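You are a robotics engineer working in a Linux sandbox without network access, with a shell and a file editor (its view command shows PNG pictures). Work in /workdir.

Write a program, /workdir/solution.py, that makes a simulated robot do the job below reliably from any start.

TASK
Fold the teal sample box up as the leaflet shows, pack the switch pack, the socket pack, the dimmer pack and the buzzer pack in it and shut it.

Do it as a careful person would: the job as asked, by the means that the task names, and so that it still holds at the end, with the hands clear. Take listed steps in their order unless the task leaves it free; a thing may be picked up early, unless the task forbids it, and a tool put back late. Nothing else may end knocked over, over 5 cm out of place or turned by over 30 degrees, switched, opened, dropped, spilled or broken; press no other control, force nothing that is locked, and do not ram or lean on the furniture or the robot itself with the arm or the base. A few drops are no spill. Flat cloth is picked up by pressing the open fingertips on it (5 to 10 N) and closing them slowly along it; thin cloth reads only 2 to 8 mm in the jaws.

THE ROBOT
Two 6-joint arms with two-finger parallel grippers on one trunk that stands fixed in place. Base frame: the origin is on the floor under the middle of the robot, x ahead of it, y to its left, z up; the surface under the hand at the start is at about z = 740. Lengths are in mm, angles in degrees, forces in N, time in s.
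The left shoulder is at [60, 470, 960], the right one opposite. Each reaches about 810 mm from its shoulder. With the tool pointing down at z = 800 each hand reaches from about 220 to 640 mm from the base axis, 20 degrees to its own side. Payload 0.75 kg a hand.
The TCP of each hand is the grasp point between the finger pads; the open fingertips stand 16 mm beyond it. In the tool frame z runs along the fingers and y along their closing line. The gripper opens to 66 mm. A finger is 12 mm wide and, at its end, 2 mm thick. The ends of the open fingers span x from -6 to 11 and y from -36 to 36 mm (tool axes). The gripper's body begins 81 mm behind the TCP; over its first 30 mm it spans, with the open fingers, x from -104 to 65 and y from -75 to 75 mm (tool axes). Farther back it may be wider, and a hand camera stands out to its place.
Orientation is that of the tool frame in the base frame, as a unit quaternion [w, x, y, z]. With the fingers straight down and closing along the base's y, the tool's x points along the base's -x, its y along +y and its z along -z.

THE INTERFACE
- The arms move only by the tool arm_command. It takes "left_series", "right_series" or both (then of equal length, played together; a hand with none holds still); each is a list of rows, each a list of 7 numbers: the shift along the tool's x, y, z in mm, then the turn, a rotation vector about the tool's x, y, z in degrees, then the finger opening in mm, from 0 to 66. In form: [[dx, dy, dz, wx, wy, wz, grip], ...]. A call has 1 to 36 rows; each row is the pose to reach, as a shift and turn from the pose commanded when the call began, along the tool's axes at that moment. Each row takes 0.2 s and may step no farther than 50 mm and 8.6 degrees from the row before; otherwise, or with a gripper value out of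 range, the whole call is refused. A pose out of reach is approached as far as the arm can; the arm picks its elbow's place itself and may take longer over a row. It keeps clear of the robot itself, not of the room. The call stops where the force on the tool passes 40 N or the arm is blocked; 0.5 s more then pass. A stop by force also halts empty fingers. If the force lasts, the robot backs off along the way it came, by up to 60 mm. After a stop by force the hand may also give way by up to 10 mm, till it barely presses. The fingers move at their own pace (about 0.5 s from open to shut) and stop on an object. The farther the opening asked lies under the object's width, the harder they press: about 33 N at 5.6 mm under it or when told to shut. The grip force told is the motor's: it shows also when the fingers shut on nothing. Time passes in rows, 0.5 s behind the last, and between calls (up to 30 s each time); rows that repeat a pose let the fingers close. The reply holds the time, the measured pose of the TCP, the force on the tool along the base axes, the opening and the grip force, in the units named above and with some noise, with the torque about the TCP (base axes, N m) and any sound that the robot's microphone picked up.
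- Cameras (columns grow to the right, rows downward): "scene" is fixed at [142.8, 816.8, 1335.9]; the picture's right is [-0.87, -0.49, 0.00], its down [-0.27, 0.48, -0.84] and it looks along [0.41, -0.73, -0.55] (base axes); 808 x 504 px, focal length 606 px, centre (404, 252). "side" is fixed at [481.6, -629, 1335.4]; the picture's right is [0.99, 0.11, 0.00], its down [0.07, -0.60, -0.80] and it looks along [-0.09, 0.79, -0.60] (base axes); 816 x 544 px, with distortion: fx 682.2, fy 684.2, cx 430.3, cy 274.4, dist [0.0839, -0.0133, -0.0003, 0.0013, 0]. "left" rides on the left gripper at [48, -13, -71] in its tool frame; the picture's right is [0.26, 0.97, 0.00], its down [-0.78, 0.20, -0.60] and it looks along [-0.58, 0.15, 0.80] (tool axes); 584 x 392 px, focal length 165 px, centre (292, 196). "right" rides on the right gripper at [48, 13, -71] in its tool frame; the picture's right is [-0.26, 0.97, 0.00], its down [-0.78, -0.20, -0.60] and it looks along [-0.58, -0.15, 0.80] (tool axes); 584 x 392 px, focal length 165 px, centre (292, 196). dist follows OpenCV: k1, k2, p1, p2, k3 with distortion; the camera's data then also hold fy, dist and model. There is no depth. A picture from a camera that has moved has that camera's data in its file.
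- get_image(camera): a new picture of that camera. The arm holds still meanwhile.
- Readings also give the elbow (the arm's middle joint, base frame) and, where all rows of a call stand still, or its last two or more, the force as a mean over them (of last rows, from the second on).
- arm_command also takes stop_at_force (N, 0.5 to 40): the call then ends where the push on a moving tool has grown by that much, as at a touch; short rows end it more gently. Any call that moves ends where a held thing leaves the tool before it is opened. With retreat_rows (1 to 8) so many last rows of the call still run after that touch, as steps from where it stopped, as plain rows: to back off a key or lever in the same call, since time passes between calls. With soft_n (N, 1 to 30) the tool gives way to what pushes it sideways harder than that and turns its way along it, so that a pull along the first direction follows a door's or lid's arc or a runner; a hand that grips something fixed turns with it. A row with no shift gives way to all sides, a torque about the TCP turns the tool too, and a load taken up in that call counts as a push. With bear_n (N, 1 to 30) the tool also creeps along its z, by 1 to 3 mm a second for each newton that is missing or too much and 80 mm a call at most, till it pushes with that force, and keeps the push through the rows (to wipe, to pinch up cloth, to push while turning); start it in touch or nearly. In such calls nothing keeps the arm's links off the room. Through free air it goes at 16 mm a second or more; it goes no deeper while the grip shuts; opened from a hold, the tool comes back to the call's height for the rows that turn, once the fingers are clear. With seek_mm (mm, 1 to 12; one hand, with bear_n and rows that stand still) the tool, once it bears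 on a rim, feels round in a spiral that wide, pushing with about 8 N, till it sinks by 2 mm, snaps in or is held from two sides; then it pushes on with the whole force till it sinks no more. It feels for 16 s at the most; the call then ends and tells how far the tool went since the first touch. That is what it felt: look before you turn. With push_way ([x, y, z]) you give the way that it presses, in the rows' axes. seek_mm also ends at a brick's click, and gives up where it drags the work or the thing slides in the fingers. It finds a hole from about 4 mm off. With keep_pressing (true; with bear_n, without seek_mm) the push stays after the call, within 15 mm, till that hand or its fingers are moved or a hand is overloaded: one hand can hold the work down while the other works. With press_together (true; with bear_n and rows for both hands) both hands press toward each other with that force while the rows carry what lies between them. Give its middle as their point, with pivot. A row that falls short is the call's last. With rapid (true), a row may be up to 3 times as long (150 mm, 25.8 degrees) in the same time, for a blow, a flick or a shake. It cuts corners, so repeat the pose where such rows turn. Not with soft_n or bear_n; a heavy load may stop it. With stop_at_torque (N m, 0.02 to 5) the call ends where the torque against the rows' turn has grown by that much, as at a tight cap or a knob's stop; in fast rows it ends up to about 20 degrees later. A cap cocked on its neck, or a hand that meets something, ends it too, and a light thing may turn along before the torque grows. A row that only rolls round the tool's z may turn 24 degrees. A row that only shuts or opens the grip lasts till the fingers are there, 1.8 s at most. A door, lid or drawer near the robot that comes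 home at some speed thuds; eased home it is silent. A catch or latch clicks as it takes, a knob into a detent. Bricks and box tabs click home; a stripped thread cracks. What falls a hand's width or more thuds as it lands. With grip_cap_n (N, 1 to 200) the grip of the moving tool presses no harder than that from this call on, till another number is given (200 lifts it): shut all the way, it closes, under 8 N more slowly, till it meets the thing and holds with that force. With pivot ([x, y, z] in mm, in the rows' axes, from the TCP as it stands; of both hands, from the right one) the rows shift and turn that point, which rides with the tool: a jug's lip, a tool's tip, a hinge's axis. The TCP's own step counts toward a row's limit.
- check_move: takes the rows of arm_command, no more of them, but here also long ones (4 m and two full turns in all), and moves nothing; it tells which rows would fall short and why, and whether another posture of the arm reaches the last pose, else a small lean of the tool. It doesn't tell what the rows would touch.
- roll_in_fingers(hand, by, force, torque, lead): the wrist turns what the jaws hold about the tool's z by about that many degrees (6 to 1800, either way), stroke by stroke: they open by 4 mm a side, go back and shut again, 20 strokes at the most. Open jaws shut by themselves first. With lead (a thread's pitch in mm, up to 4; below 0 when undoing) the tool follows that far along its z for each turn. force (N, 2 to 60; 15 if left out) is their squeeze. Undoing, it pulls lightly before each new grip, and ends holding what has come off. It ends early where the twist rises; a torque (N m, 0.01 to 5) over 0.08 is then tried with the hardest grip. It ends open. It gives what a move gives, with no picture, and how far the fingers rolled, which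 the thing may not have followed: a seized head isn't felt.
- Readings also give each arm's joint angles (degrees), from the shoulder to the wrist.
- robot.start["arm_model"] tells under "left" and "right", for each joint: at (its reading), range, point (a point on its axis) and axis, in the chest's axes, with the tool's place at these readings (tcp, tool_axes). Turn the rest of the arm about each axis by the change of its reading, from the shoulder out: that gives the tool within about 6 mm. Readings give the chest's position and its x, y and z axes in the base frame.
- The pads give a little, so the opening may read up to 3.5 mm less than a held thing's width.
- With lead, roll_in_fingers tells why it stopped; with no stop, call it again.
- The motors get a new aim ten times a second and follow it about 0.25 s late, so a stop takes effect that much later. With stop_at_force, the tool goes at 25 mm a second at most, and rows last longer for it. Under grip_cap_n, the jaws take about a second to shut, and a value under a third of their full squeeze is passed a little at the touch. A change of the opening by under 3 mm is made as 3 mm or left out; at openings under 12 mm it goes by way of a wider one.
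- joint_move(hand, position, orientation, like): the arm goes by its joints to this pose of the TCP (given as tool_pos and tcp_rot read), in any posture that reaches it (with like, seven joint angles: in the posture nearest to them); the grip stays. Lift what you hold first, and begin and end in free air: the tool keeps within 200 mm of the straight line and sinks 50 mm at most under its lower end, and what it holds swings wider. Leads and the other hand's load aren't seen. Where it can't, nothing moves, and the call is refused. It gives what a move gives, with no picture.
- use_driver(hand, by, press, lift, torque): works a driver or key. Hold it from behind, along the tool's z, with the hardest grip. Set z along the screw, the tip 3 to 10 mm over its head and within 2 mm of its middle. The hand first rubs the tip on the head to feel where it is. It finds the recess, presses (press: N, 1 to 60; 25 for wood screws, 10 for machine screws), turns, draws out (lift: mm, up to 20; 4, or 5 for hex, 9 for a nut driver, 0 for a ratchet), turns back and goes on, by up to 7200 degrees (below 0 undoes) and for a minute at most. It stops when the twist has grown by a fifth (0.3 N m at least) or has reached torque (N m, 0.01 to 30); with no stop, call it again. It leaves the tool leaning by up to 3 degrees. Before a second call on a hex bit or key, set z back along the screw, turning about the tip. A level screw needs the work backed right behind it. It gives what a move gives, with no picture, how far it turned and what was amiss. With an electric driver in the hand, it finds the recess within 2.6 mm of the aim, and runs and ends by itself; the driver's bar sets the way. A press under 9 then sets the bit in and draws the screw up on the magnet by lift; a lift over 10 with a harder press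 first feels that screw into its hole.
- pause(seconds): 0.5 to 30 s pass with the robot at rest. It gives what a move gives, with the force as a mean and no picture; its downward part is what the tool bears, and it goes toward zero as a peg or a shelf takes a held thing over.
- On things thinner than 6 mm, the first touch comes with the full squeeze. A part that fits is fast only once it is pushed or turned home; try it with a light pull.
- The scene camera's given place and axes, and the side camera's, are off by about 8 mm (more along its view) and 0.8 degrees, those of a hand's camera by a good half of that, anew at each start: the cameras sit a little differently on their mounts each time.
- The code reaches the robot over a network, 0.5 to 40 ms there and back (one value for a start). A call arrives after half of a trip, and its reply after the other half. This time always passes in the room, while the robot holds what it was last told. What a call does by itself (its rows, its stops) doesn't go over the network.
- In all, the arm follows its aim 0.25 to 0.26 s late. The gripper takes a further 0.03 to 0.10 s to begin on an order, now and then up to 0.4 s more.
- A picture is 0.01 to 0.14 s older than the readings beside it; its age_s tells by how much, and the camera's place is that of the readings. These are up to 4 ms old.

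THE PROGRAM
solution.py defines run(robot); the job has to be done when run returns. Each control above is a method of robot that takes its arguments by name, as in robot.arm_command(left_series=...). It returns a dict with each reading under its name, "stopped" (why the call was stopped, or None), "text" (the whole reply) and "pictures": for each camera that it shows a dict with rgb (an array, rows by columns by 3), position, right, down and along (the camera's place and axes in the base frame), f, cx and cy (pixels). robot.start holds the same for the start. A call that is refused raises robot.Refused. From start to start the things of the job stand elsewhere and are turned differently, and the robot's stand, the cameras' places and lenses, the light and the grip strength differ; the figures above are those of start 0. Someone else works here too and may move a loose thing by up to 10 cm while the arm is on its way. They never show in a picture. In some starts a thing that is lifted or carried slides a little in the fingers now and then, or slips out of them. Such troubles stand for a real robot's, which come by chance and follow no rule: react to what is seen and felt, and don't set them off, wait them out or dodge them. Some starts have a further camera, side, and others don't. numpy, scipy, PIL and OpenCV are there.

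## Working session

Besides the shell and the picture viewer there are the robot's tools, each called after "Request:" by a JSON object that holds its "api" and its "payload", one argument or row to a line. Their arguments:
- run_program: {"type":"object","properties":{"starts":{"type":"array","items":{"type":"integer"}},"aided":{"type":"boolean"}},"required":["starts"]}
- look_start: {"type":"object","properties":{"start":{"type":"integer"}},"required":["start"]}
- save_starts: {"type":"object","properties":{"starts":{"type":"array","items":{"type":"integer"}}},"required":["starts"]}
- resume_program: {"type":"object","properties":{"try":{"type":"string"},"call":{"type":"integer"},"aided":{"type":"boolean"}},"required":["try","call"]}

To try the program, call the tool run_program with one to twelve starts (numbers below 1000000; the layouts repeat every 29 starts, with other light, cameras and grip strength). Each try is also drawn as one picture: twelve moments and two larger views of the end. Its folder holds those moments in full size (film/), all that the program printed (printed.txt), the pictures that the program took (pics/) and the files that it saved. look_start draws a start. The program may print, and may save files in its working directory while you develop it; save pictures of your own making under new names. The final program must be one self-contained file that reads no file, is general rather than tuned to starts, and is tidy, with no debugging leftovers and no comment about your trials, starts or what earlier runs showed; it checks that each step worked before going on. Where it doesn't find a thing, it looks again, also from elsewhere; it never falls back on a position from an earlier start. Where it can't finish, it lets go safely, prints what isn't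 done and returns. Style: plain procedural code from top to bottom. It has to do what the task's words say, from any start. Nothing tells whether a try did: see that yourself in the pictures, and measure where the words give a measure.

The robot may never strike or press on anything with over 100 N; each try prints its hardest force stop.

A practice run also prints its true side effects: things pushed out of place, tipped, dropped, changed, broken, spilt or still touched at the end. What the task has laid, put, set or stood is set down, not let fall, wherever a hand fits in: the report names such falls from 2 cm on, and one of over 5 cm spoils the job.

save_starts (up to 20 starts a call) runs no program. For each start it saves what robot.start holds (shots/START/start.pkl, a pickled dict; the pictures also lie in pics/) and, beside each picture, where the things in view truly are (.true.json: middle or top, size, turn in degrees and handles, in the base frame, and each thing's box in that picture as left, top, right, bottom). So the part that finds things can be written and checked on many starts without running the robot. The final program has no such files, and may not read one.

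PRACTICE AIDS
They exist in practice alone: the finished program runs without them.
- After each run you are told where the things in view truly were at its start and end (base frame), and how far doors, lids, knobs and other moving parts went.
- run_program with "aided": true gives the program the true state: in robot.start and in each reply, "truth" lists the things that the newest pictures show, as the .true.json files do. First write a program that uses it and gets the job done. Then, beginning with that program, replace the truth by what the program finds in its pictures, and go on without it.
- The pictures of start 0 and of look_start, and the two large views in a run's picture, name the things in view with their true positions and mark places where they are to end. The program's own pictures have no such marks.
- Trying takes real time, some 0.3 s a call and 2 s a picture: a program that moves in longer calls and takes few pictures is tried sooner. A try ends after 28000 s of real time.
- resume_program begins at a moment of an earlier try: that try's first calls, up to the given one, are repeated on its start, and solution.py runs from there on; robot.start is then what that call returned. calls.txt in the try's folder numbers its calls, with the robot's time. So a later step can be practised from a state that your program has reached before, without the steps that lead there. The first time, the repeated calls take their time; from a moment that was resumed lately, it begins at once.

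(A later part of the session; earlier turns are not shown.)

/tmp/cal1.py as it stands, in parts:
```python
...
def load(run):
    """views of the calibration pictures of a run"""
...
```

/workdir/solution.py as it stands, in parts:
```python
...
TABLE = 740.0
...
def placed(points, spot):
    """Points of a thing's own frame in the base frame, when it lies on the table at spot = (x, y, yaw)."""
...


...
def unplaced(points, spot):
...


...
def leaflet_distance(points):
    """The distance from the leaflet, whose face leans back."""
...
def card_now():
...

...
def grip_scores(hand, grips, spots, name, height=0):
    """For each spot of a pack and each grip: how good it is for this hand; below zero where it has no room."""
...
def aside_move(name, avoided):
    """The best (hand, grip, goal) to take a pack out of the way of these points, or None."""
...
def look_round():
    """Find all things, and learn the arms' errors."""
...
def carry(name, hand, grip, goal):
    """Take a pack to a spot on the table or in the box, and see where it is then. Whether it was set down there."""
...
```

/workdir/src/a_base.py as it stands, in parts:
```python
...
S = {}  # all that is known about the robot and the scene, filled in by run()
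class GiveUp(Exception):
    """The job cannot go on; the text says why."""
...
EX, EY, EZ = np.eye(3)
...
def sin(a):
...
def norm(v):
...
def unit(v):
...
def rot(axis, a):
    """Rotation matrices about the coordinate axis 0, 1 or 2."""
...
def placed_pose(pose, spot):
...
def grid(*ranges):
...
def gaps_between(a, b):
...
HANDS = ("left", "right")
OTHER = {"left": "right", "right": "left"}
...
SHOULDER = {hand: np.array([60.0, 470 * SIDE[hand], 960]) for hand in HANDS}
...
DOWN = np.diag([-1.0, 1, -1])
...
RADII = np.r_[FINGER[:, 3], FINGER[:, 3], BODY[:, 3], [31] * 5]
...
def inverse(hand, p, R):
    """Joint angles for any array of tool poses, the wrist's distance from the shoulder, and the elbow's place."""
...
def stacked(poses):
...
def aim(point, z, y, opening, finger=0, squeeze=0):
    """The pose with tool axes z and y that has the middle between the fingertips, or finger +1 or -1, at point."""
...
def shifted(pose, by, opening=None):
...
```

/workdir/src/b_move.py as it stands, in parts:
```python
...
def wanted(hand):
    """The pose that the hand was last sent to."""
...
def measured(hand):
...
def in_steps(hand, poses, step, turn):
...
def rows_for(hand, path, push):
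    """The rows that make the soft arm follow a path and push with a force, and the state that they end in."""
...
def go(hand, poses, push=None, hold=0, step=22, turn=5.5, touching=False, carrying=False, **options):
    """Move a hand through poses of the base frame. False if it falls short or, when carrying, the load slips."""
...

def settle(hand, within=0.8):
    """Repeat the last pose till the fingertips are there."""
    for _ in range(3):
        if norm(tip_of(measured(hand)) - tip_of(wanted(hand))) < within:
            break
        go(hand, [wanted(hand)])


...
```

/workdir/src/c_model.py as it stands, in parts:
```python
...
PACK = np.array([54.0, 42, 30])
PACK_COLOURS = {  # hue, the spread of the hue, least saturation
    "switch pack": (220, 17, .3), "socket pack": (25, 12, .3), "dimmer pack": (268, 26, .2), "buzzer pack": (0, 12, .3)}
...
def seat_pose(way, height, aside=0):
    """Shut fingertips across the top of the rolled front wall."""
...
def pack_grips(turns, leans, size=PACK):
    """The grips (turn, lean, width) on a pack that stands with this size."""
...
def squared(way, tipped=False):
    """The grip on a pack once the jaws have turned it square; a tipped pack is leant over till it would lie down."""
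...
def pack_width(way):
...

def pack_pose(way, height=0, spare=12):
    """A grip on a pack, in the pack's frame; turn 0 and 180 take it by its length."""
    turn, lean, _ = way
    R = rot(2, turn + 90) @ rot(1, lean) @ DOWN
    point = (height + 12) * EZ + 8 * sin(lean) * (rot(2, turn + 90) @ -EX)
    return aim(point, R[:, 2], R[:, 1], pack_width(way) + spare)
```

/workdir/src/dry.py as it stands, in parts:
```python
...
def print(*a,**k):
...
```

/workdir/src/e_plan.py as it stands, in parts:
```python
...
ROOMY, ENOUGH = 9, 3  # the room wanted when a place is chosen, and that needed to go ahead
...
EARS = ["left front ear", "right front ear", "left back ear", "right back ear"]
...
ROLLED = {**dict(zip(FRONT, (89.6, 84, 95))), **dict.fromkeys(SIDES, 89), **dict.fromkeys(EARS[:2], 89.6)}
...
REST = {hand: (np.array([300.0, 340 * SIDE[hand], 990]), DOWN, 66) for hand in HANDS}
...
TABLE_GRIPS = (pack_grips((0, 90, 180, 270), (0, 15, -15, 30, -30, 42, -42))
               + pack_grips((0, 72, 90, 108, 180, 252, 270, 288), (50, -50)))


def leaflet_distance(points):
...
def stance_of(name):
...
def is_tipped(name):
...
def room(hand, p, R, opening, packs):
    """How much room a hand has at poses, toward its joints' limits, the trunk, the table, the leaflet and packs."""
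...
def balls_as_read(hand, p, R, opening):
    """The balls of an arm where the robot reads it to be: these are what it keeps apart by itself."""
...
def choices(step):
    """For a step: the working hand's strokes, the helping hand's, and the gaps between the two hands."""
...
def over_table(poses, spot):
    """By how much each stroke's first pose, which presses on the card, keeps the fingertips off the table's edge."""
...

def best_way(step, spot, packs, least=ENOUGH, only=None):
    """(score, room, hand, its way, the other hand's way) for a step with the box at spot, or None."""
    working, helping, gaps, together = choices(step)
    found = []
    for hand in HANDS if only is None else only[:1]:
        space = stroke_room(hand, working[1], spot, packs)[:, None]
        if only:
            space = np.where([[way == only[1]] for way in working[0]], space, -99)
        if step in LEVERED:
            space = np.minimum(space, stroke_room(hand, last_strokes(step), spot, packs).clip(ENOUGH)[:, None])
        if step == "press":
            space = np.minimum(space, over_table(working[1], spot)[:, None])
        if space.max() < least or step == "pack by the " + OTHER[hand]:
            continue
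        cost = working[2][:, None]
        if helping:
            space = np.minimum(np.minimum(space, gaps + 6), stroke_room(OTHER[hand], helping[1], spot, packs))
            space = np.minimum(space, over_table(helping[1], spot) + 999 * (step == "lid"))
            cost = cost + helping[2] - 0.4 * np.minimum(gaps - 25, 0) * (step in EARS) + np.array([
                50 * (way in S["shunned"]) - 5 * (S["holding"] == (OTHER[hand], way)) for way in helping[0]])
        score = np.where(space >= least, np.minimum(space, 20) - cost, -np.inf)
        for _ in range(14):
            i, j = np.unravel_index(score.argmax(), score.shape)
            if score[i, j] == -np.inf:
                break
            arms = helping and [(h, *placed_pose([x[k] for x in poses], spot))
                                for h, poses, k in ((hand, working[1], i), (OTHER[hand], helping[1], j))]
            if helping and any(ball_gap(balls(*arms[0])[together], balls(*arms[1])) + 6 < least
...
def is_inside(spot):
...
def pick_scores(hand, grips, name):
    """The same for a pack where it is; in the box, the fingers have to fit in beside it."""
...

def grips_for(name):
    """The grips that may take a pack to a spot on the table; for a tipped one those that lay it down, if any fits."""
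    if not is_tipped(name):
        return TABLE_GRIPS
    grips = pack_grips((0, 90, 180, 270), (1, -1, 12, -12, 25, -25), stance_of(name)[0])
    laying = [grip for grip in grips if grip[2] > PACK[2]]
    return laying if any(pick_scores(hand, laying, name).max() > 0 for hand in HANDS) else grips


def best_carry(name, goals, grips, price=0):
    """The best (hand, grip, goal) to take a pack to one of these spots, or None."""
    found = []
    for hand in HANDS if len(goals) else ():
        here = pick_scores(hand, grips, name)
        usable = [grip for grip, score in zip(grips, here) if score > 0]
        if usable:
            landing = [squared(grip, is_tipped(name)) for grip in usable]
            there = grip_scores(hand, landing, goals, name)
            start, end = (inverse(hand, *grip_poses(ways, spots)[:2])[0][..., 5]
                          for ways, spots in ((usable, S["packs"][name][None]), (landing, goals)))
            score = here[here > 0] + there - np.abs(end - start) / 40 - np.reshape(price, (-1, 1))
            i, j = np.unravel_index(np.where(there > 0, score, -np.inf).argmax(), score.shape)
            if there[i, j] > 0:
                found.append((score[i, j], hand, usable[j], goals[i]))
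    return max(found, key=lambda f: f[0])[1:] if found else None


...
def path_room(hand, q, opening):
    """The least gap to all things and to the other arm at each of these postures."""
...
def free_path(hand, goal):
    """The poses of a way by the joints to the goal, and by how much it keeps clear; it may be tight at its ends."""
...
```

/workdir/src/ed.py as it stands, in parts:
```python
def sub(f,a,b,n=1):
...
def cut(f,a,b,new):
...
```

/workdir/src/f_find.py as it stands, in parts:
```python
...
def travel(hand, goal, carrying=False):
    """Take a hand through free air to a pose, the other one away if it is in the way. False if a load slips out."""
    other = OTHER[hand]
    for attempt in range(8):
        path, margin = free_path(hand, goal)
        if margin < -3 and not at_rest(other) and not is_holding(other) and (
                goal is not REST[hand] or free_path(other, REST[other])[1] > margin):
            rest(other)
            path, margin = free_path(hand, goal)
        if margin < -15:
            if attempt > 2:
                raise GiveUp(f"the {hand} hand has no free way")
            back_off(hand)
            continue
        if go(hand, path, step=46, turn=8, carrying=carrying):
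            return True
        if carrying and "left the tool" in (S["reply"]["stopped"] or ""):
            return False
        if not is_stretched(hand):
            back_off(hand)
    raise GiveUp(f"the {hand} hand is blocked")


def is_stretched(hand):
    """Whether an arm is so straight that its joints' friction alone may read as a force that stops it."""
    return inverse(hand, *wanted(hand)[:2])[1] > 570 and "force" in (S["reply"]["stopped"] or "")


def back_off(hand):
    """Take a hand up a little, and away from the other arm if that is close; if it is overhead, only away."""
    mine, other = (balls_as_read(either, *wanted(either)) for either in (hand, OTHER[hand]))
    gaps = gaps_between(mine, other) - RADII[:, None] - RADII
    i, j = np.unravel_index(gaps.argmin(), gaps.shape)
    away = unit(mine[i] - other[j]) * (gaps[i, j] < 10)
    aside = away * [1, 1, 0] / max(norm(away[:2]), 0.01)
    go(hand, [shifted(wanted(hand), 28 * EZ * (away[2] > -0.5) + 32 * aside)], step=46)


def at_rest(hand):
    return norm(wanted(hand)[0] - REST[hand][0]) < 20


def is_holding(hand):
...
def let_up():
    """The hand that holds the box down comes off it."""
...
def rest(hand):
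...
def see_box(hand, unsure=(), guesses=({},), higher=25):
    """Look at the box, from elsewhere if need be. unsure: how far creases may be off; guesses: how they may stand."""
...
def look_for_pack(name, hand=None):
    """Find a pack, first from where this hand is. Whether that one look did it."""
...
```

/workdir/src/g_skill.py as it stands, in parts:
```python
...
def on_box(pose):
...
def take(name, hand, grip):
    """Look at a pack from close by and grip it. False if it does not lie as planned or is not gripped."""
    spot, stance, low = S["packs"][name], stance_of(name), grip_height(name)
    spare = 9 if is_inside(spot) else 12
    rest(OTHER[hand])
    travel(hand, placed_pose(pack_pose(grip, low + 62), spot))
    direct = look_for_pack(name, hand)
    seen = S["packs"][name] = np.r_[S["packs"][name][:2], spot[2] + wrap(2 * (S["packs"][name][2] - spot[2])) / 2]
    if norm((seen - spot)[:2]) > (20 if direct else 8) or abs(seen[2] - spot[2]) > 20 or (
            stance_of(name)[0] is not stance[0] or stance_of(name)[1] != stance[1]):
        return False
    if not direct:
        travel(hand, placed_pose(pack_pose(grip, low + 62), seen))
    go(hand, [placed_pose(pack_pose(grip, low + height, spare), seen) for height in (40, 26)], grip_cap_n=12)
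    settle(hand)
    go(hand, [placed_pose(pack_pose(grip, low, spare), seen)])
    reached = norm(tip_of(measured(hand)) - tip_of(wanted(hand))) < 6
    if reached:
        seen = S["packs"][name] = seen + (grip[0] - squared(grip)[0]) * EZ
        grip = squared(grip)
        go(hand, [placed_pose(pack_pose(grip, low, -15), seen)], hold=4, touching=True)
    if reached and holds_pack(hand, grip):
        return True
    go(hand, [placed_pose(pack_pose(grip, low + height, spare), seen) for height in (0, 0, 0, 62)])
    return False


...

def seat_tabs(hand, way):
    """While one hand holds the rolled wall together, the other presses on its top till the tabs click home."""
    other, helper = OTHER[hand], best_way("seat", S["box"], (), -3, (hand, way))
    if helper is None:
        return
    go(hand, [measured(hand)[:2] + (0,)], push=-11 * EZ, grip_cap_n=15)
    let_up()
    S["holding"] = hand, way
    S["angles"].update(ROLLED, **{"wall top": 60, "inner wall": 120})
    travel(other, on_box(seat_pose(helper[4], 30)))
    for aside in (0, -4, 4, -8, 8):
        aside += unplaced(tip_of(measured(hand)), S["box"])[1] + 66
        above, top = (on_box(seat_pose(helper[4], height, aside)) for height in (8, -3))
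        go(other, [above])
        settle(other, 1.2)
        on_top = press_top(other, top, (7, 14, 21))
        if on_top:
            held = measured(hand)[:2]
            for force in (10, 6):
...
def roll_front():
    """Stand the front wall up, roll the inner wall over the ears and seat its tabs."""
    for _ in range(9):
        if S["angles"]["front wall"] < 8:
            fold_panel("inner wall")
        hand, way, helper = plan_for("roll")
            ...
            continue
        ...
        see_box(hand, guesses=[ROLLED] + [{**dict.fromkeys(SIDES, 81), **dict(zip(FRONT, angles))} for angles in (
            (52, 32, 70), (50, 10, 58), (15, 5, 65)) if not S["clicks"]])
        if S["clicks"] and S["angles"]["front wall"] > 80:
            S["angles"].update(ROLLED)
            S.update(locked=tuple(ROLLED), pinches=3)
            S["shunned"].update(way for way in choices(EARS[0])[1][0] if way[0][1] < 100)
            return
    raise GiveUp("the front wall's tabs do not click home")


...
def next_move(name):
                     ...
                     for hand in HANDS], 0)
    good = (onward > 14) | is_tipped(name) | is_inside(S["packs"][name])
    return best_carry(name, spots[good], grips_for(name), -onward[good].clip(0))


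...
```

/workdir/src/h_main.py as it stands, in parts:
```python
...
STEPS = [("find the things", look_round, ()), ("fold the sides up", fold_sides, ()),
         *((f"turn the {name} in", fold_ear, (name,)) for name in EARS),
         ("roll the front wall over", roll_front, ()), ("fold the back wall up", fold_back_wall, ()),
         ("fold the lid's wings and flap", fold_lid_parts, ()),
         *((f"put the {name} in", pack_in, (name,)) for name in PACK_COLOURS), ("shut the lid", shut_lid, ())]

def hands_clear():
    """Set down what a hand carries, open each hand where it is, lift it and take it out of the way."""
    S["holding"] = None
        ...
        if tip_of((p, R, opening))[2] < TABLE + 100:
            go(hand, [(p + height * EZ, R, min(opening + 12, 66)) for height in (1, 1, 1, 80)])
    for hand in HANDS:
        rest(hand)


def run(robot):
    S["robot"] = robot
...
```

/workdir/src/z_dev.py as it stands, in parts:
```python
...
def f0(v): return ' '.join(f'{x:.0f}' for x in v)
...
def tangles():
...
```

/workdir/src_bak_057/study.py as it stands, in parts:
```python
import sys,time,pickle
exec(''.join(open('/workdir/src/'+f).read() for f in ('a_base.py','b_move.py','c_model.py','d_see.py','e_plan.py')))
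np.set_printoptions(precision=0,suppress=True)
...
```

```bash
cd /workdir/src; grep -n "def shifted" -A 4 a_base.py; cat > /tmp/e.py <<'EOF'
from ed import *
# 1 guard check
sub('b_move.py','''def settle(hand, within=0.8):''','''def is_allowed(hand, poses, push=None):
    """Whether the robot, which keeps its arms apart by itself, lets a hand go through poses and push in the last."""
    path = in_steps(hand, poses, 46, 8)
    rows = rows_for(hand, path, None)[0][::-1 - len(path) // 30][::-1]
    rows = np.r_[rows, rows_for(hand, path[-1:], push)[0]]
    return "would meet" not in S["robot"].check_move(**{hand + "_series": rows.tolist()})["text"]


def settle(hand, within=0.8):''')
# 2 travel / back_off
cut('f_find.py','''    other = OTHER[hand]
    for attempt in range(8):''','''def is_stretched''','''    other, opening, barred = OTHER[hand], wanted(hand)[2], False
    for attempt in range(8):
        path, margin = free_path(hand, goal)
        if (margin < -3 or barred) and not at_rest(other) and not is_holding(other):
            if goal is not REST[hand] or free_path(other, REST[other])[1] > margin:
                rest(other)
            elif barred:
                back_off(other, 66)
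            path, margin = free_path(hand, goal)
        if margin < -15:
            if attempt > 2:
                raise GiveUp(f"the {hand} hand has no free way")
            back_off(hand, opening)
            continue
        if go(hand, path, step=46, turn=8, carrying=carrying):
            return True
        if carrying and "left the tool" in (S["reply"]["stopped"] or ""):
            return False
        barred = "would meet the other arm" in S["reply"]["text"]
        if not is_stretched(hand):
            back_off(hand, opening)
    raise GiveUp(f"the {hand} hand is blocked")


''')
cut('f_find.py','def back_off(hand):','def at_rest','''def back_off(hand, widest):
    """Take a hand up a little and away from the other arm; where the robot bars that, to where it has the most room."""
    here = shifted(wanted(hand), 0, min(wanted(hand)[2], widest))
    mine, other = balls_as_read(hand, *here), balls_as_read(OTHER[hand], *wanted(OTHER[hand]))
    gaps = gaps_between(mine, other) - RADII[:, None] - RADII
    i, j = np.unravel_index(gaps.argmin(), gaps.shape)
    away = unit(mine[i] - other[j]) * (gaps[i, j] < 10)
    upward = shifted(here, 28 * EZ * (away[2] > -0.5) + 32 * away * [1, 1, 0] / max(norm(away[:2]), 0.01))
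    around = [shifted(here, 36 * unit(way)) for way in grid((-1, 0, 1), (-1, 0, 1), (0, 1)) if way.any()]
    order = np.argsort(-path_room(hand, inverse(hand, *stacked(around)[:2])[0], here[2]))
    poses = [upward, *(around[k] for k in order[:8])]
    go(hand, [next((pose for pose in poses if is_allowed(hand, [pose])), upward)], step=46)


''')
# 3 seat way
sub('e_plan.py','def best_way(step, spot, packs, least=ENOUGH, only=None):','def best_way(step, spot, packs, least=ENOUGH, only=None, barred=()):')
sub('e_plan.py','''        cost = working[2][:, None]
''','''        cost = (working[2] + [50 * ((step, hand, way) in S["shunned"]) for way in working[0]])[:, None]
''')
sub('e_plan.py','''            space = np.minimum(space, over_table(helping[1], spot) + 999 * (step == "lid"))
''','''            space = np.minimum(space, over_table(helping[1], spot) + 999 * (step == "lid"))
            space = np.where([way in barred for way in helping[0]], -99, space)
''')
cut('g_skill.py','def seat_tabs(hand, way):','    for aside in (0, -4, 4, -8, 8):','''def seat_way(hand, way):
    """The other hand's best way to press on the wall that this hand holds, if can be one that the robot allows."""
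    other, ways = OTHER[hand], []

    def allowed(helper, push):
        path = free_path(other, on_box(seat_pose(helper, 30)))[0]
        return is_allowed(other, [*path, on_box(seat_pose(helper, -5))], push)

    while len(ways) < 20 and (found := best_way("seat", S["box"], (), -3, (hand, way), ways)):
        ways.append(found[4])
        if allowed(found[4], -14 * EZ):
            return found[4]
    if not ways:
        raise GiveUp("the second hand has no room at the front wall")
    return next((helper for helper in ways if allowed(helper, None)), ways[0])


def seat_tabs(hand, way):
    """While one hand holds the rolled wall together, the other presses on its top till the tabs click home."""
    go(hand, [measured(hand)[:2] + (0,)], push=-11 * EZ, grip_cap_n=15)
    let_up()
    S["holding"] = hand, way
    S["angles"].update(ROLLED, **{"wall top": 60, "inner wall": 120})
    other, helper = OTHER[hand], seat_way(hand, way)
    travel(other, on_box(seat_pose(helper, 30)))
''')
sub('g_skill.py','seat_pose(helper[4], height, aside)','seat_pose(helper, height, aside)')
sub('g_skill.py','''        rest(other)
    S["holding"] = None


def roll_front''','''        rest(other)


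def roll_front''')
sub('g_skill.py','''    for _ in range(9):
        if S["angles"]["front wall"] < 8:
''','''    for _ in range(10):
        if S["clicks"] and S["angles"]["front wall"] > 80:
            S["angles"].update(ROLLED)
            S.update(locked=tuple(ROLLED), pinches=3)
            S["shunned"].update(way for way in choices(EARS[0])[1][0] if way[0][1] < 100)
            return
        if S["angles"]["front wall"] < 8:
''')
sub('g_skill.py','''            seat_tabs(hand, way)
        p, R, _ = measured(hand)
''','''            try:
                seat_tabs(hand, way)
            except GiveUp:
                S["plan"] = None
                S["shunned"].add(("roll", hand, way))
            S["holding"] = None
        p, R, _ = measured(hand)
''')
sub('g_skill.py','''(15, 5, 65)) if not S["clicks"]])
        if S["clicks"] and S["angles"]["front wall"] > 80:
            S["angles"].update(ROLLED)
            S.update(locked=tuple(ROLLED), pinches=3)
            S["shunned"].update(way for way in choices(EARS[0])[1][0] if way[0][1] < 100)
            return
''','''(15, 5, 65)) if not S["clicks"]])
''')
# 4, 5 hands_clear, retry
sub('h_main.py','''            go(hand, [(p + height * EZ, R, min(opening + 12, 66)) for height in (1, 1, 1, 80)])
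''','''            wide = 56 if 0.8 < opening < 25 else min(opening + 12, 66)
            go(hand, [(p + height * EZ, R, wide) for height in (1, 1, 1, 1, 1, 80)])
''')
cut('h_main.py','def run(robot):','    try:\n        hands_clear()','''def start_afresh():
    """After a mishap: take the hands away, and look anew for the box and for packs that have been lost."""
    hands_clear()
    S["plan"] = None
    see_box(min(HANDS, key=lambda hand: norm(SHOULDER[hand][:2] - S["box"][:2])))
    for name in PACK_COLOURS:
        if name not in S["packs"] and name not in S["packed"]:
            look_for_pack(name)


def run(robot):
    S["robot"] = robot
    todo, mishaps = list(STEPS), []
    while todo and len(mishaps) < 3:
        try:
            if mishaps:
                start_afresh()
            while todo:
                _, action, arguments = todo[0]
                action(*arguments)
                todo.pop(0)
        except (GiveUp, robot.Refused) as reason:
            mishaps.append(reason)
            print(f"Trouble: {reason}.")
            if todo[0][1] is look_round:
                break
    if todo:
        print("Not done: " + "; ".join(step[0] for step in todo) + ".")
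''')
# 6 far grips
cut('c_model.py','''    turn, lean, _ = way
    R = rot(2, turn + 90)''','''    return aim(point, R[:, 2], R[:, 1], pack_width(way) + spare)''','''    turn, lean, across = way
    R = rot(2, turn + 90) @ rot(1, lean) @ DOWN
    point = (height + 12) * EZ + 8 * sin(lean) * (rot(2, turn + 90) @ -EX)
    if is_far(way):
        point = (height + 20) * EZ + (13 - (PACK[0] + PACK[1] - across) / 2) * (rot(2, squared(way)[0] + 90) @ EX)
''')
sub('c_model.py','''def pack_pose(way, height=0, spare=12):''','''def is_far(way):
    """Whether a grip lies so flat that it takes a pack by its near end, at the end of the arm's reach."""
    return way[1] < -52


def pack_pose(way, height=0, spare=12):''')
sub('e_plan.py','''(50, -50)))
''','''(50, -50)))
FAR_GRIPS = pack_grips([turn + aside for turn in (0, 90, 180, 270) for aside in (0, 15, -15)], (-57, -64))
''')
cut('e_plan.py','def grips_for(name):','def best_carry','''def grips_for(name):
    """The grips that may take a pack to a spot on the table; for a tipped one those that lay it down, if any fits."""
    best, others = TABLE_GRIPS, FAR_GRIPS
    if is_tipped(name):
        others = pack_grips((0, 90, 180, 270), (1, -1, 12, -12, 25, -25), stance_of(name)[0])
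        best = [grip for grip in others if grip[2] > PACK[2]]
    return best if any(pick_scores(hand, best, name).max() > 0 for hand in HANDS) else others


''')
sub('g_skill.py','''    good = (onward > 14) | is_tipped(name) | is_inside(S["packs"][name])
    return best_carry(name, spots[good], grips_for(name), -onward[good].clip(0))''','''    grips = grips_for(name)
    good = (onward > 14) | (grips is not TABLE_GRIPS) | is_inside(S["packs"][name])
    return best_carry(name, spots[good], grips, -onward[good].clip(0))''')
sub('g_skill.py','''    travel(hand, placed_pose(pack_pose(grip, low + 62), spot))
    direct''','''    above = placed_pose(pack_pose(grip, low + 62), spot)
    travel(hand, shifted(above, -40 * is_far(grip) * above[1][:, 2]))
    direct''')
sub('g_skill.py','''    if not direct:
        travel(hand, placed_pose(pack_pose(grip, low + 62), seen))''','''    if is_far(grip) or not direct:
        travel(hand, placed_pose(pack_pose(grip, low + 62), seen))''')
EOF
PYTHONPATH=. python3 /tmp/e.py && python3 mk.py final && python3 -c "import ast;ast.parse(open('/workdir/solution.py').read())" && awk 'length>120' ../solution.py; python3 --version; grep -n "S.update" study.py | cut -c200-600
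```

```text
215:def shifted(pose, by, opening=None):
216-    return pose[0] + by, pose[1], pose[2] if opening is None else opening
217-
218-
Python 3.13.15
ks=dict(P),leaflet=L,edge=E,angles=dict(FLAT),rooms={},holding=None,shunned=set(),plan=None,stance={},packed={});t=time.time();out.clear()
```

```bash
cd /workdir/src; python3 - <<'EOF'
import pickle,numpy as np
np.set_printoptions(precision=0,suppress=True,linewidth=200)
Ls=pickle.load(open('/workdir/tmp/layouts.pkl','rb'))
for k in range(29):
    b,P,L,E=Ls[k]
    D=[min(np.hypot(p[0]-60,p[1]-470),np.hypot(p[0]-60,p[1]+470)) for p in P.values()]
    print(k,'box',b,'edge',E,'leaf',None if L is None else L[:2],'maxD',round(max(D)),list(P.values())[int(np.argmax(D))][:2])
EOF
sed -i 's/"""The other hand.s best way to press on the wall that this hand holds, if can be one that the robot allows."""/"""The other hand'"'"'s best way to press on the wall that this hand holds; at best one that the robot allows."""/' g_skill.py; grep -n "def seat_way" -A1 g_skill.py; ls ../runs/078_start1127
```

```text
0 box [437. 186. -22.] edge [292.   0.   0.] leaf [722. 311.] maxD 639 [ 597. -123.]
1 box [368. 171. -19.] edge [204.   4.   1.] leaf [642. 131.] maxD 506 [ 454. -152.]
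2 box [394. 111.  22.] edge [209.   0.   0.] leaf [624. 160.] maxD 559 [ 502. -128.]
3 box [336. 114.  71.] edge [112. 108.  44.] leaf [470. 272.] maxD 702 [629.  58.]
4 box [367.  97. -29.] edge [204.   4.   1.] leaf [614. 304.] maxD 632 [567. -92.]
5 box [436. 237.  -8.] edge [200.   0.   0.] leaf [642. 222.] maxD 576 [ 529. -136.]
6 box [391. 158.  -6.] edge [204.   4.   1.] leaf [610. 177.] maxD 597 [ 544. -120.]
7 box [381. 102.  11.] edge [244.   0.   0.] leaf [620. 129.] maxD 596 [507. -76.]
8 box [431. 108. -23.] edge [248.  -4.  -1.] leaf [662. 160.] maxD 652 [ 600. -104.]
9 box [ 494.  318. -182.] edge [248.   0.   0.] leaf [692. 287.] maxD 702 [640. -75.]
10 box [442. 204.   2.] edge [248.  -4.  -1.] leaf [622. 187.] maxD 614 [ 626. -233.]
11 box [396. 187. -44.] edge [244.   0.   0.] leaf [656. 251.] maxD 672 [ 633. -119.]
12 box [342. 135.   2.] edge [196.   0.   0.] leaf [618. 185.] maxD 631 [501. -19.]
13 box [321. 156.  18.] edge [150. 144.  44.] leaf [418. 383.] maxD 692 [ 675. -152.]
14 box [475. 219.   1.] edge [300.   5.   1.] leaf [740. 310.] maxD 676 [565. -21.]
15 box [428.  32.  33.] edge [200.   0.   0.] leaf [648. 198.] maxD 514 [ 493. -193.]
16 box [423. 178.  14.] edge [248.   4.   1.] leaf [664. 188.] maxD 492 [ 405. -119.]
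17 box [448. 244.  -8.] edge [296.   5.   1.] leaf [692. 198.] maxD 700 [603.  29.]
18 box [389. 192.  12.] edge [240.   0.   0.] leaf [597. 304.] maxD 657 [587. -77.]
19 box [374. 140.  16.] edge [240.   0.   0.] leaf [694. 148.] maxD 582 [485. -72.]
20 box [501. 175.  15.] edge [300.   5.   1.] leaf [736. 239.] maxD 632 [548. -68.]
21 box [407. 179.  -7.] edge [208.  -7.  -2.] leaf [577. 346.] maxD 652 [561. -53.]
22 box [428.  41.  14.] edge [248.   0.   0.] leaf [694. 116.] maxD 508 [ 501. -218.]
23 box [444. 230. -27.] edge [300.   5.   1.] leaf [650. 262.] maxD 661 [532.   7.]
24 box [463. 141. -16.] edge [296.   5.   1.] leaf [712. 258.] maxD 670 [ 625. -110.]
25 box [345. 157.  48.] edge [100. 104.  46.] leaf [470. 292.] maxD 698 [622.  56.]
26 box [510. 190.  -4.] edge [296.   0.   0.] leaf [678. 284.] maxD 666 [613. -98.]
27 box [370. 164.  18.] edge [248.   0.   0.] leaf [676. 300.] maxD 627 [524. -49.]
28 box [268. 348.  33.] edge [110. 110.  45.] leaf [376. 471.] maxD 629 [533.  56.]
390:def seat_way(hand, way):
391-    """The other hand's best way to press on the wall that this hand holds; at best one that the robot allows."""
calls.txt
film
film.png
pics
printed.txt
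solution.py
```

```bash
cd /workdir/src; cat > exp_far.py <<'EOF'
def far_goals(n,rng):
    mid=grid(range(600,781,10),range(-260,121,20),[0]);m3=mid+(TABLE+15)*EZ
    across=unplaced(m3,S['edge'])[:,0]
    Dm=np.min([norm(mid[:,:2]-SHOULDER[h][:2]) for h in HANDS],0)
    ok=(Dm>762)&(Dm<795)&(across<425)&(gaps_between(m3,card_now()).min(1)>60)&(leaflet_distance(m3)>70)
    for o,s in S['packs'].items(): ok&=(o==n)|(norm(mid[:,:2]-s[:2])>85)
    mid=mid[ok]
    if not len(mid): return mid
    g=mid[rng.integers(len(mid),size=40)];g[:,2]=rng.uniform(0,360,40)
    t=np.max([grip_scores(h,TABLE_GRIPS,g,n).max(1) for h in HANDS],0);f=np.max([grip_scores(h,FAR_GRIPS,g,n).max(1) for h in HANDS],0)
    print(f'[tab {(t>0).sum()} far {(f>0).sum()}/40]',end=' ')
    return g[(t<=0)&(f>0)]
def tr(n):
    t=tangles()[0].get(n);return t and f"T({f0(t['centre'])} y{t['yaw']:.0f} t{t['tilt']})"
def experiment():
    look_round();rng=np.random.default_rng(int(abs(S['box'][0])*1000));done=0
    for n in sorted(S['packs'],key=lambda n:-S['packs'][n][0]):
        m=None
        for g in far_goals(n,rng)[:8]:
            m=best_carry(n,g[None],FAR_GRIPS)
            if m: break
        if not m: print(n[:3],'nomove',end='; ');continue
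        ok=carry(n,*m);look_for_pack(n)
        print(n[:3],'OUT',m[0][0],m[1][:2],ok,f0(m[2]),'seen',f0(S['packs'][n]),end=' ')
        for k in range(3):
            mv=aside_move(n,placed(grid(range(-100,101,50),range(-100,101,50),[15]),S['packs'][n]))
            if not mv: print('NOBACK',end=' ');break
            ok=carry(n,*mv);print('BACK',mv[0][0],mv[1][:2],ok,end=' ')
            if ok:
                look_for_pack(n,mv[0]);print('miss',f0(S['packs'][n]-mv[2]),tr(n),end=' ');break
        print(';');done+=1
        if done==2: break
EOF
python3 - <<'EOF'
import subprocess
s=open('/workdir/src/mk.py').read()
EOF
python3 mk.py 13 && python3 - <<'EOF'
s=open('/workdir/solution.py').read()
i=s.rindex('CALLS=');open('/workdir/solution.py','w').write(s[:i]+open('/workdir/src/exp_far.py').read()+s[i:])
EOF
tail -3 ../solution.py | cut -c1-100
```

```text
        if done==2: break
CALLS=9999
FIRST,LAST,STATE=0,13,[]
```

Request:
{"api": "run_program", "payload": {
  "starts": [14,17,20,23,24,26,3,13,25,28],
  "aided": true
}}

```text
start 14: the program ran to its end; ended at 133 s after 59 calls; force stops 0; side effects: none; picture: runs/081_start14/film.png
truly, at the start (base frame, mm): teal sample box middle [475.0, 219.0, 741.0], turned 1.0 degrees; switch pack middle [396.0, -142.0, 755.0], turned -14.0 degrees; teal sample box inside top [475.0, 221.0, 743.0], turned 1.0 degrees; socket pack middle [388.0, -230.0, 755.0], turned 83.0 degrees; dimmer pack middle [571.0, -99.0, 755.0], turned -76.0 degrees; buzzer pack middle [565.0, -21.0, 755.0], turned -24.0 degrees; teal sample box left side middle [366.0, 218.0, 741.0], turned to -0.0 degrees (shut 90.0, open 0.0); teal sample box left front ear middle [367.0, 123.0, 741.0], turned to -0.0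 degrees (shut 90.0, open 0.0); teal sample box front wall middle [476.0, 125.0, 741.0], turned to -0.0 degrees (shut 90.0, open 0.0); teal sample box wall top middle [476.0, 97.0, 741.0], turned to -0.0 degrees (shut 90.0, open 0.0); teal sample box left back ear middle [365.0, 312.0, 741.0], turned to 0.0 degrees (shut 90.0, open 0.0); teal sample box inner wall middle [477.0, 69.0, 741.0], turned to -0.0 degrees (shut 90.0, open 0.0); teal sample box back wall middle [474.0, 314.0, 741.0], turned to -0.0 degrees (shut 90.0, open 0.0); teal sample box right side middle [584.0, 221.0, 741.0], turned to -0.0 degrees (shut 90.0, open 0.0); teal sample box right front ear middle [585.0, 126.0, 741.0], turned to -0.0 degrees (shut 90.0, open 0.0); teal sample box left lid wing middle [374.0, 405.0, 741.0], turned to 0.0 degrees (shut 90.0, open 0.0)
truly, at the end (base frame, mm): teal sample box middle [475.0, 219.0, 741.0], turned 1.0 degrees; switch pack middle [396.0, -142.0, 755.0], turned -14.0 degrees; teal sample box inside top [475.0, 221.0, 743.0], turned 1.0 degrees; socket pack middle [388.0, -230.0, 755.0], turned 83.0 degrees; dimmer pack middle [570.0, -156.0, 755.0], turned -89.0 degrees; buzzer pack middle [565.0, -21.0, 755.0], turned -24.0 degrees; teal sample box left back ear middle [365.0, 312.0, 741.0], turned to 0.0 degrees (shut 90.0, open 0.0); teal sample box left lid wing middle [374.0, 405.0, 741.0], turned to 0.0 degrees (shut 90.0, open 0.0); teal sample box left side middle [366.0, 218.0, 741.0], turned to -0.0 degrees (shut 90.0, open 0.0); teal sample box back wall middle [474.0, 314.0, 741.0], turned to -0.0 degrees (shut 90.0, open 0.0); teal sample box lid middle [473.0, 403.0, 741.0], turned to -0.0 degrees (shut 90.0, open 0.0); teal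 sample box lid flap middle [472.0, 487.0, 741.0], turned to 0.0 degrees (shut 90.0, open 0.0); teal sample box left front ear middle [367.0, 123.0, 741.0], turned to -0.0 degrees (shut 90.0, open 0.0); teal sample box front wall middle [476.0, 125.0, 741.0], turned to -0.0 degrees (shut 90.0, open 0.0); teal sample box right lid wing middle [571.0, 407.0, 741.0], turned to 0.0 degrees (shut 90.0, open 0.0); teal sample box right back ear middle [583.0, 315.0, 741.0], turned to 0.0 degrees (shut 90.0, open 0.0)
truly, parts that move: teal sample box left side turns from 90 (shut) to 0 (open) degrees: -0 at the start, -0 to -0 on the way, -0 at the end; teal sample box left front ear turns from 90 (shut) to 0 (open) degrees: -0 at the start, -0 to -0 on the way, -0 at the end; teal sample box front wall turns from 90 (shut) to 0 (open) degrees: -0 at the start, -0 to -0 on the way, -0 at the end; teal sample box wall top turns from 90 (shut) to 0 (open) degrees: -0 at the start, -0 to -0 on the way, -0 at the end; teal sample box left back ear turns from 90 (shut) to 0 (open) degrees: 0 at the start, 0 to 0 on the way, 0 at the end; teal sample box inner wall turns from 90 (shut) to 0 (open) degrees: -0 at the start, -0 to -0 on the way, -0 at the end; teal sample box back wall turns from 90 (shut) to 0 (open) degrees: -0 at the start, -0 to -0 on the way, -0 at the end; teal sample box right side turns from 90 (shut) to 0 (open) degrees: -0 at the start, -0 to -0 on the way, -0 at the end
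[tab 0 far 1/40] dim OUT r (255, -57) True 680 -20 31 seen 673 -20 43 BACK r (270, -57) True miss 0 0 0 T(570 -156 755 y-89 t0) ;
[tab 0 far 2/40] buz nomove; [tab 0 far 2/40] swi nomove; [tab 0 far 6/40] soc nomove; cpu 25 LS=-0 LF=-0 LB=0 RB=0 FW=-0 BW=-0 LID=-0 LW=0 RW=0 FL=0

start 17: the program ran to its end; ended at 109 s after 44 calls; force stops 0; side effects: none; picture: runs/081_start17/film.png
truly, at the start (base frame, mm): teal sample box middle [448.0, 244.0, 741.0], turned -8.0 degrees; switch pack middle [478.0, -88.0, 755.0], turned 8.0 degrees; teal sample box inside top [448.0, 245.0, 743.0], turned -8.0 degrees; socket pack middle [603.0, 29.0, 755.0], turned 90.0 degrees; dimmer pack middle [497.0, -204.0, 755.0], turned -105.0 degrees; buzzer pack middle [488.0, 3.0, 755.0], turned 158.0 degrees; teal sample box left side middle [340.0, 259.0, 741.0], turned to -0.0 degrees (shut 90.0, open 0.0); teal sample box left back ear middle [354.0, 352.0, 741.0], turned to 0.0 degrees (shut 90.0, open 0.0); teal sample box back wall middle [461.0, 337.0, 741.0], turned to -0.0 degrees (shut 90.0, open 0.0); teal sample box left front ear middle [327.0, 165.0, 741.0], turned to -0.0 degrees (shut 90.0, open 0.0); teal sample box front wall middle [435.0, 150.0, 741.0], turned to -0.0 degrees (shut 90.0, open 0.0); teal sample box wall top middle [431.0, 122.0, 741.0], turned to -0.0 degrees (shut 90.0, open 0.0); teal sample box left lid wing middle [377.0, 442.0, 741.0], turned to 0.0 degrees (shut 90.0, open 0.0); teal sample box lid middle [474.0, 425.0, 741.0], turned to -0.0 degrees (shut 90.0, open 0.0); teal sample box right side middle [556.0, 228.0, 741.0], turned to -0.0 degrees (shut 90.0, open 0.0); teal sample box right back ear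 middle [569.0, 321.0, 741.0], turned to 0.0 degrees (shut 90.0, open 0.0)
truly, at the end (base frame, mm): teal sample box middle [448.0, 244.0, 741.0], turned -8.0 degrees; switch pack middle [478.0, -88.0, 755.0], turned 8.0 degrees; teal sample box inside top [448.0, 245.0, 743.0], turned -8.0 degrees; socket pack middle [603.0, 29.0, 755.0], turned 90.0 degrees; dimmer pack middle [720.0, -85.0, 755.0], turned -155.0 degrees; buzzer pack middle [488.0, 3.0, 755.0], turned 158.0 degrees; teal sample box left back ear middle [354.0, 352.0, 741.0], turned to 0.0 degrees (shut 90.0, open 0.0); teal sample box left side middle [340.0, 259.0, 741.0], turned to -0.0 degrees (shut 90.0, open 0.0); teal sample box left lid wing middle [377.0, 442.0, 741.0], turned to 0.0 degrees (shut 90.0, open 0.0); teal sample box back wall middle [461.0, 337.0, 741.0], turned to -0.0 degrees (shut 90.0, open 0.0); teal sample box left front ear middle [327.0, 165.0, 741.0], turned to -0.0 degrees (shut 90.0, open 0.0); teal sample box lid middle [474.0, 425.0, 741.0], turned to -0.0 degrees (shut 90.0, open 0.0); teal sample box front wall middle [435.0, 150.0, 741.0], turned to -0.0 degrees (shut 90.0, open 0.0); teal sample box wall top middle [431.0, 122.0, 741.0], turned to -0.0 degrees (shut 90.0, open 0.0); teal sample box lid flap middle [486.0, 509.0, 741.0], turned to 0.0 degrees (shut 90.0, open 0.0); teal sample box right back ear middle [569.0, 321.0, 741.0], turned to 0.0 degrees (shut 90.0, open 0.0)
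truly, parts that move: teal sample box left side turns from 90 (shut) to 0 (open) degrees: -0 at the start, -0 to -0 on the way, -0 at the end; teal sample box left back ear turns from 90 (shut) to 0 (open) degrees: 0 at the start, 0 to 0 on the way, 0 at the end; teal sample box back wall turns from 90 (shut) to 0 (open) degrees: -0 at the start, -0 to -0 on the way, -0 at the end; teal sample box left front ear turns from 90 (shut) to 0 (open) degrees: -0 at the start, -0 to -0 on the way, -0 at the end; teal sample box front wall turns from 90 (shut) to 0 (open) degrees: -0 at the start, -0 to -0 on the way, -0 at the end; teal sample box wall top turns from 90 (shut) to 0 (open) degrees: -0 at the start, -0 to -0 on the way, -0 at the end; teal sample box left lid wing turns from 90 (shut) to 0 (open) degrees: 0 at the start, 0 to 0 on the way, 0 at the end; teal sample box lid turns from 90 (shut) to 0 (open) degrees: -0 at the start, -0 to -0 on the way, -0 at the end
[tab 0 far 7/40] soc nomove; [tab 0 far 10/40] dim OUT r (285, -64) True 720 -80 37 seen 725 -83 25 NOBACK ;
buz nomove; swi nomove; cpu 21 LS=-0 LF=-0 LB=0 RB=0 FW=-0 WT=-0 BW=-0 LID=-0 LW=0 FL=0

start 20: the program ran to its end; ended at 175 s after 83 calls; force stops 0; side effects: none; picture: runs/081_start20/film.png
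truly, at the start (base frame, mm): teal sample box middle [501.0, 175.0, 741.0], turned 14.0 degrees; switch pack middle [416.0, -66.0, 755.0], turned 60.0 degrees; teal sample box inside top [501.0, 176.0, 743.0], turned 14.0 degrees; socket pack middle [413.0, -156.0, 755.0], turned 125.0 degrees; dimmer pack middle [548.0, -68.0, 755.0], turned 32.0 degrees; buzzer pack middle [575.0, -224.0, 755.0], turned -90.0 degrees; teal sample box left side middle [396.0, 148.0, 741.0], turned to -0.0 degrees (shut 90.0, open 0.0); teal sample box left front ear middle [419.0, 56.0, 741.0], turned to -0.0 degrees (shut 90.0, open 0.0); teal sample box left back ear middle [372.0, 238.0, 741.0], turned to 0.0 degrees (shut 90.0, open 0.0); teal sample box inner wall middle [539.0, 29.0, 741.0], turned to -0.0 degrees (shut 90.0, open 0.0); teal sample box wall top middle [532.0, 56.0, 741.0], turned to -0.0 degrees (shut 90.0, open 0.0); teal sample box front wall middle [525.0, 83.0, 741.0], turned to -0.0 degrees (shut 90.0, open 0.0); teal sample box left lid wing middle [360.0, 331.0, 741.0], turned to 0.0 degrees (shut 90.0, open 0.0); teal sample box back wall middle [478.0, 266.0, 741.0], turned to -0.0 degrees (shut 90.0, open 0.0)
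truly, at the end (base frame, mm): teal sample box middle [501.0, 175.0, 742.0], turned 14.0 degrees; switch pack middle [668.0, -254.0, 755.0], turned 61.0 degrees; teal sample box inside top [501.0, 176.0, 743.0], turned 14.0 degrees; socket pack middle [680.0, 16.0, 755.0], turned 146.0 degrees; dimmer pack middle [548.0, -68.0, 755.0], turned 32.0 degrees; buzzer pack middle [575.0, -224.0, 755.0], turned -90.0 degrees; teal sample box left lid wing middle [360.0, 331.0, 741.0], turned to 0.0 degrees (shut 90.0, open 0.0); teal sample box left back ear middle [372.0, 238.0, 742.0], turned to 0.0 degrees (shut 90.0, open 0.0); teal sample box lid middle [456.0, 352.0, 741.0], turned to 0.0 degrees (shut 90.0, open 0.0); teal sample box lid flap middle [435.0, 434.0, 741.0], turned to 0.0 degrees (shut 90.0, open 0.0); teal sample box back wall middle [478.0, 266.0, 742.0], turned to -0.0 degrees (shut 90.0, open 0.0); teal sample box left side middle [396.0, 148.0, 742.0], turned to -0.0 degrees (shut 90.0, open 0.0); teal sample box right lid wing middle [550.0, 379.0, 741.0], turned to 0.0 degrees (shut 90.0, open 0.0); teal sample box right back ear middle [584.0, 292.0, 742.0], turned to 0.0 degrees (shut 90.0, open 0.0); teal sample box left front ear middle [419.0, 56.0, 742.0], turned to -0.0 degrees (shut 90.0, open 0.0); teal sample box right side middle [607.0, 202.0, 742.0], turned to -0.0 degrees (shut 90.0, open 0.0)
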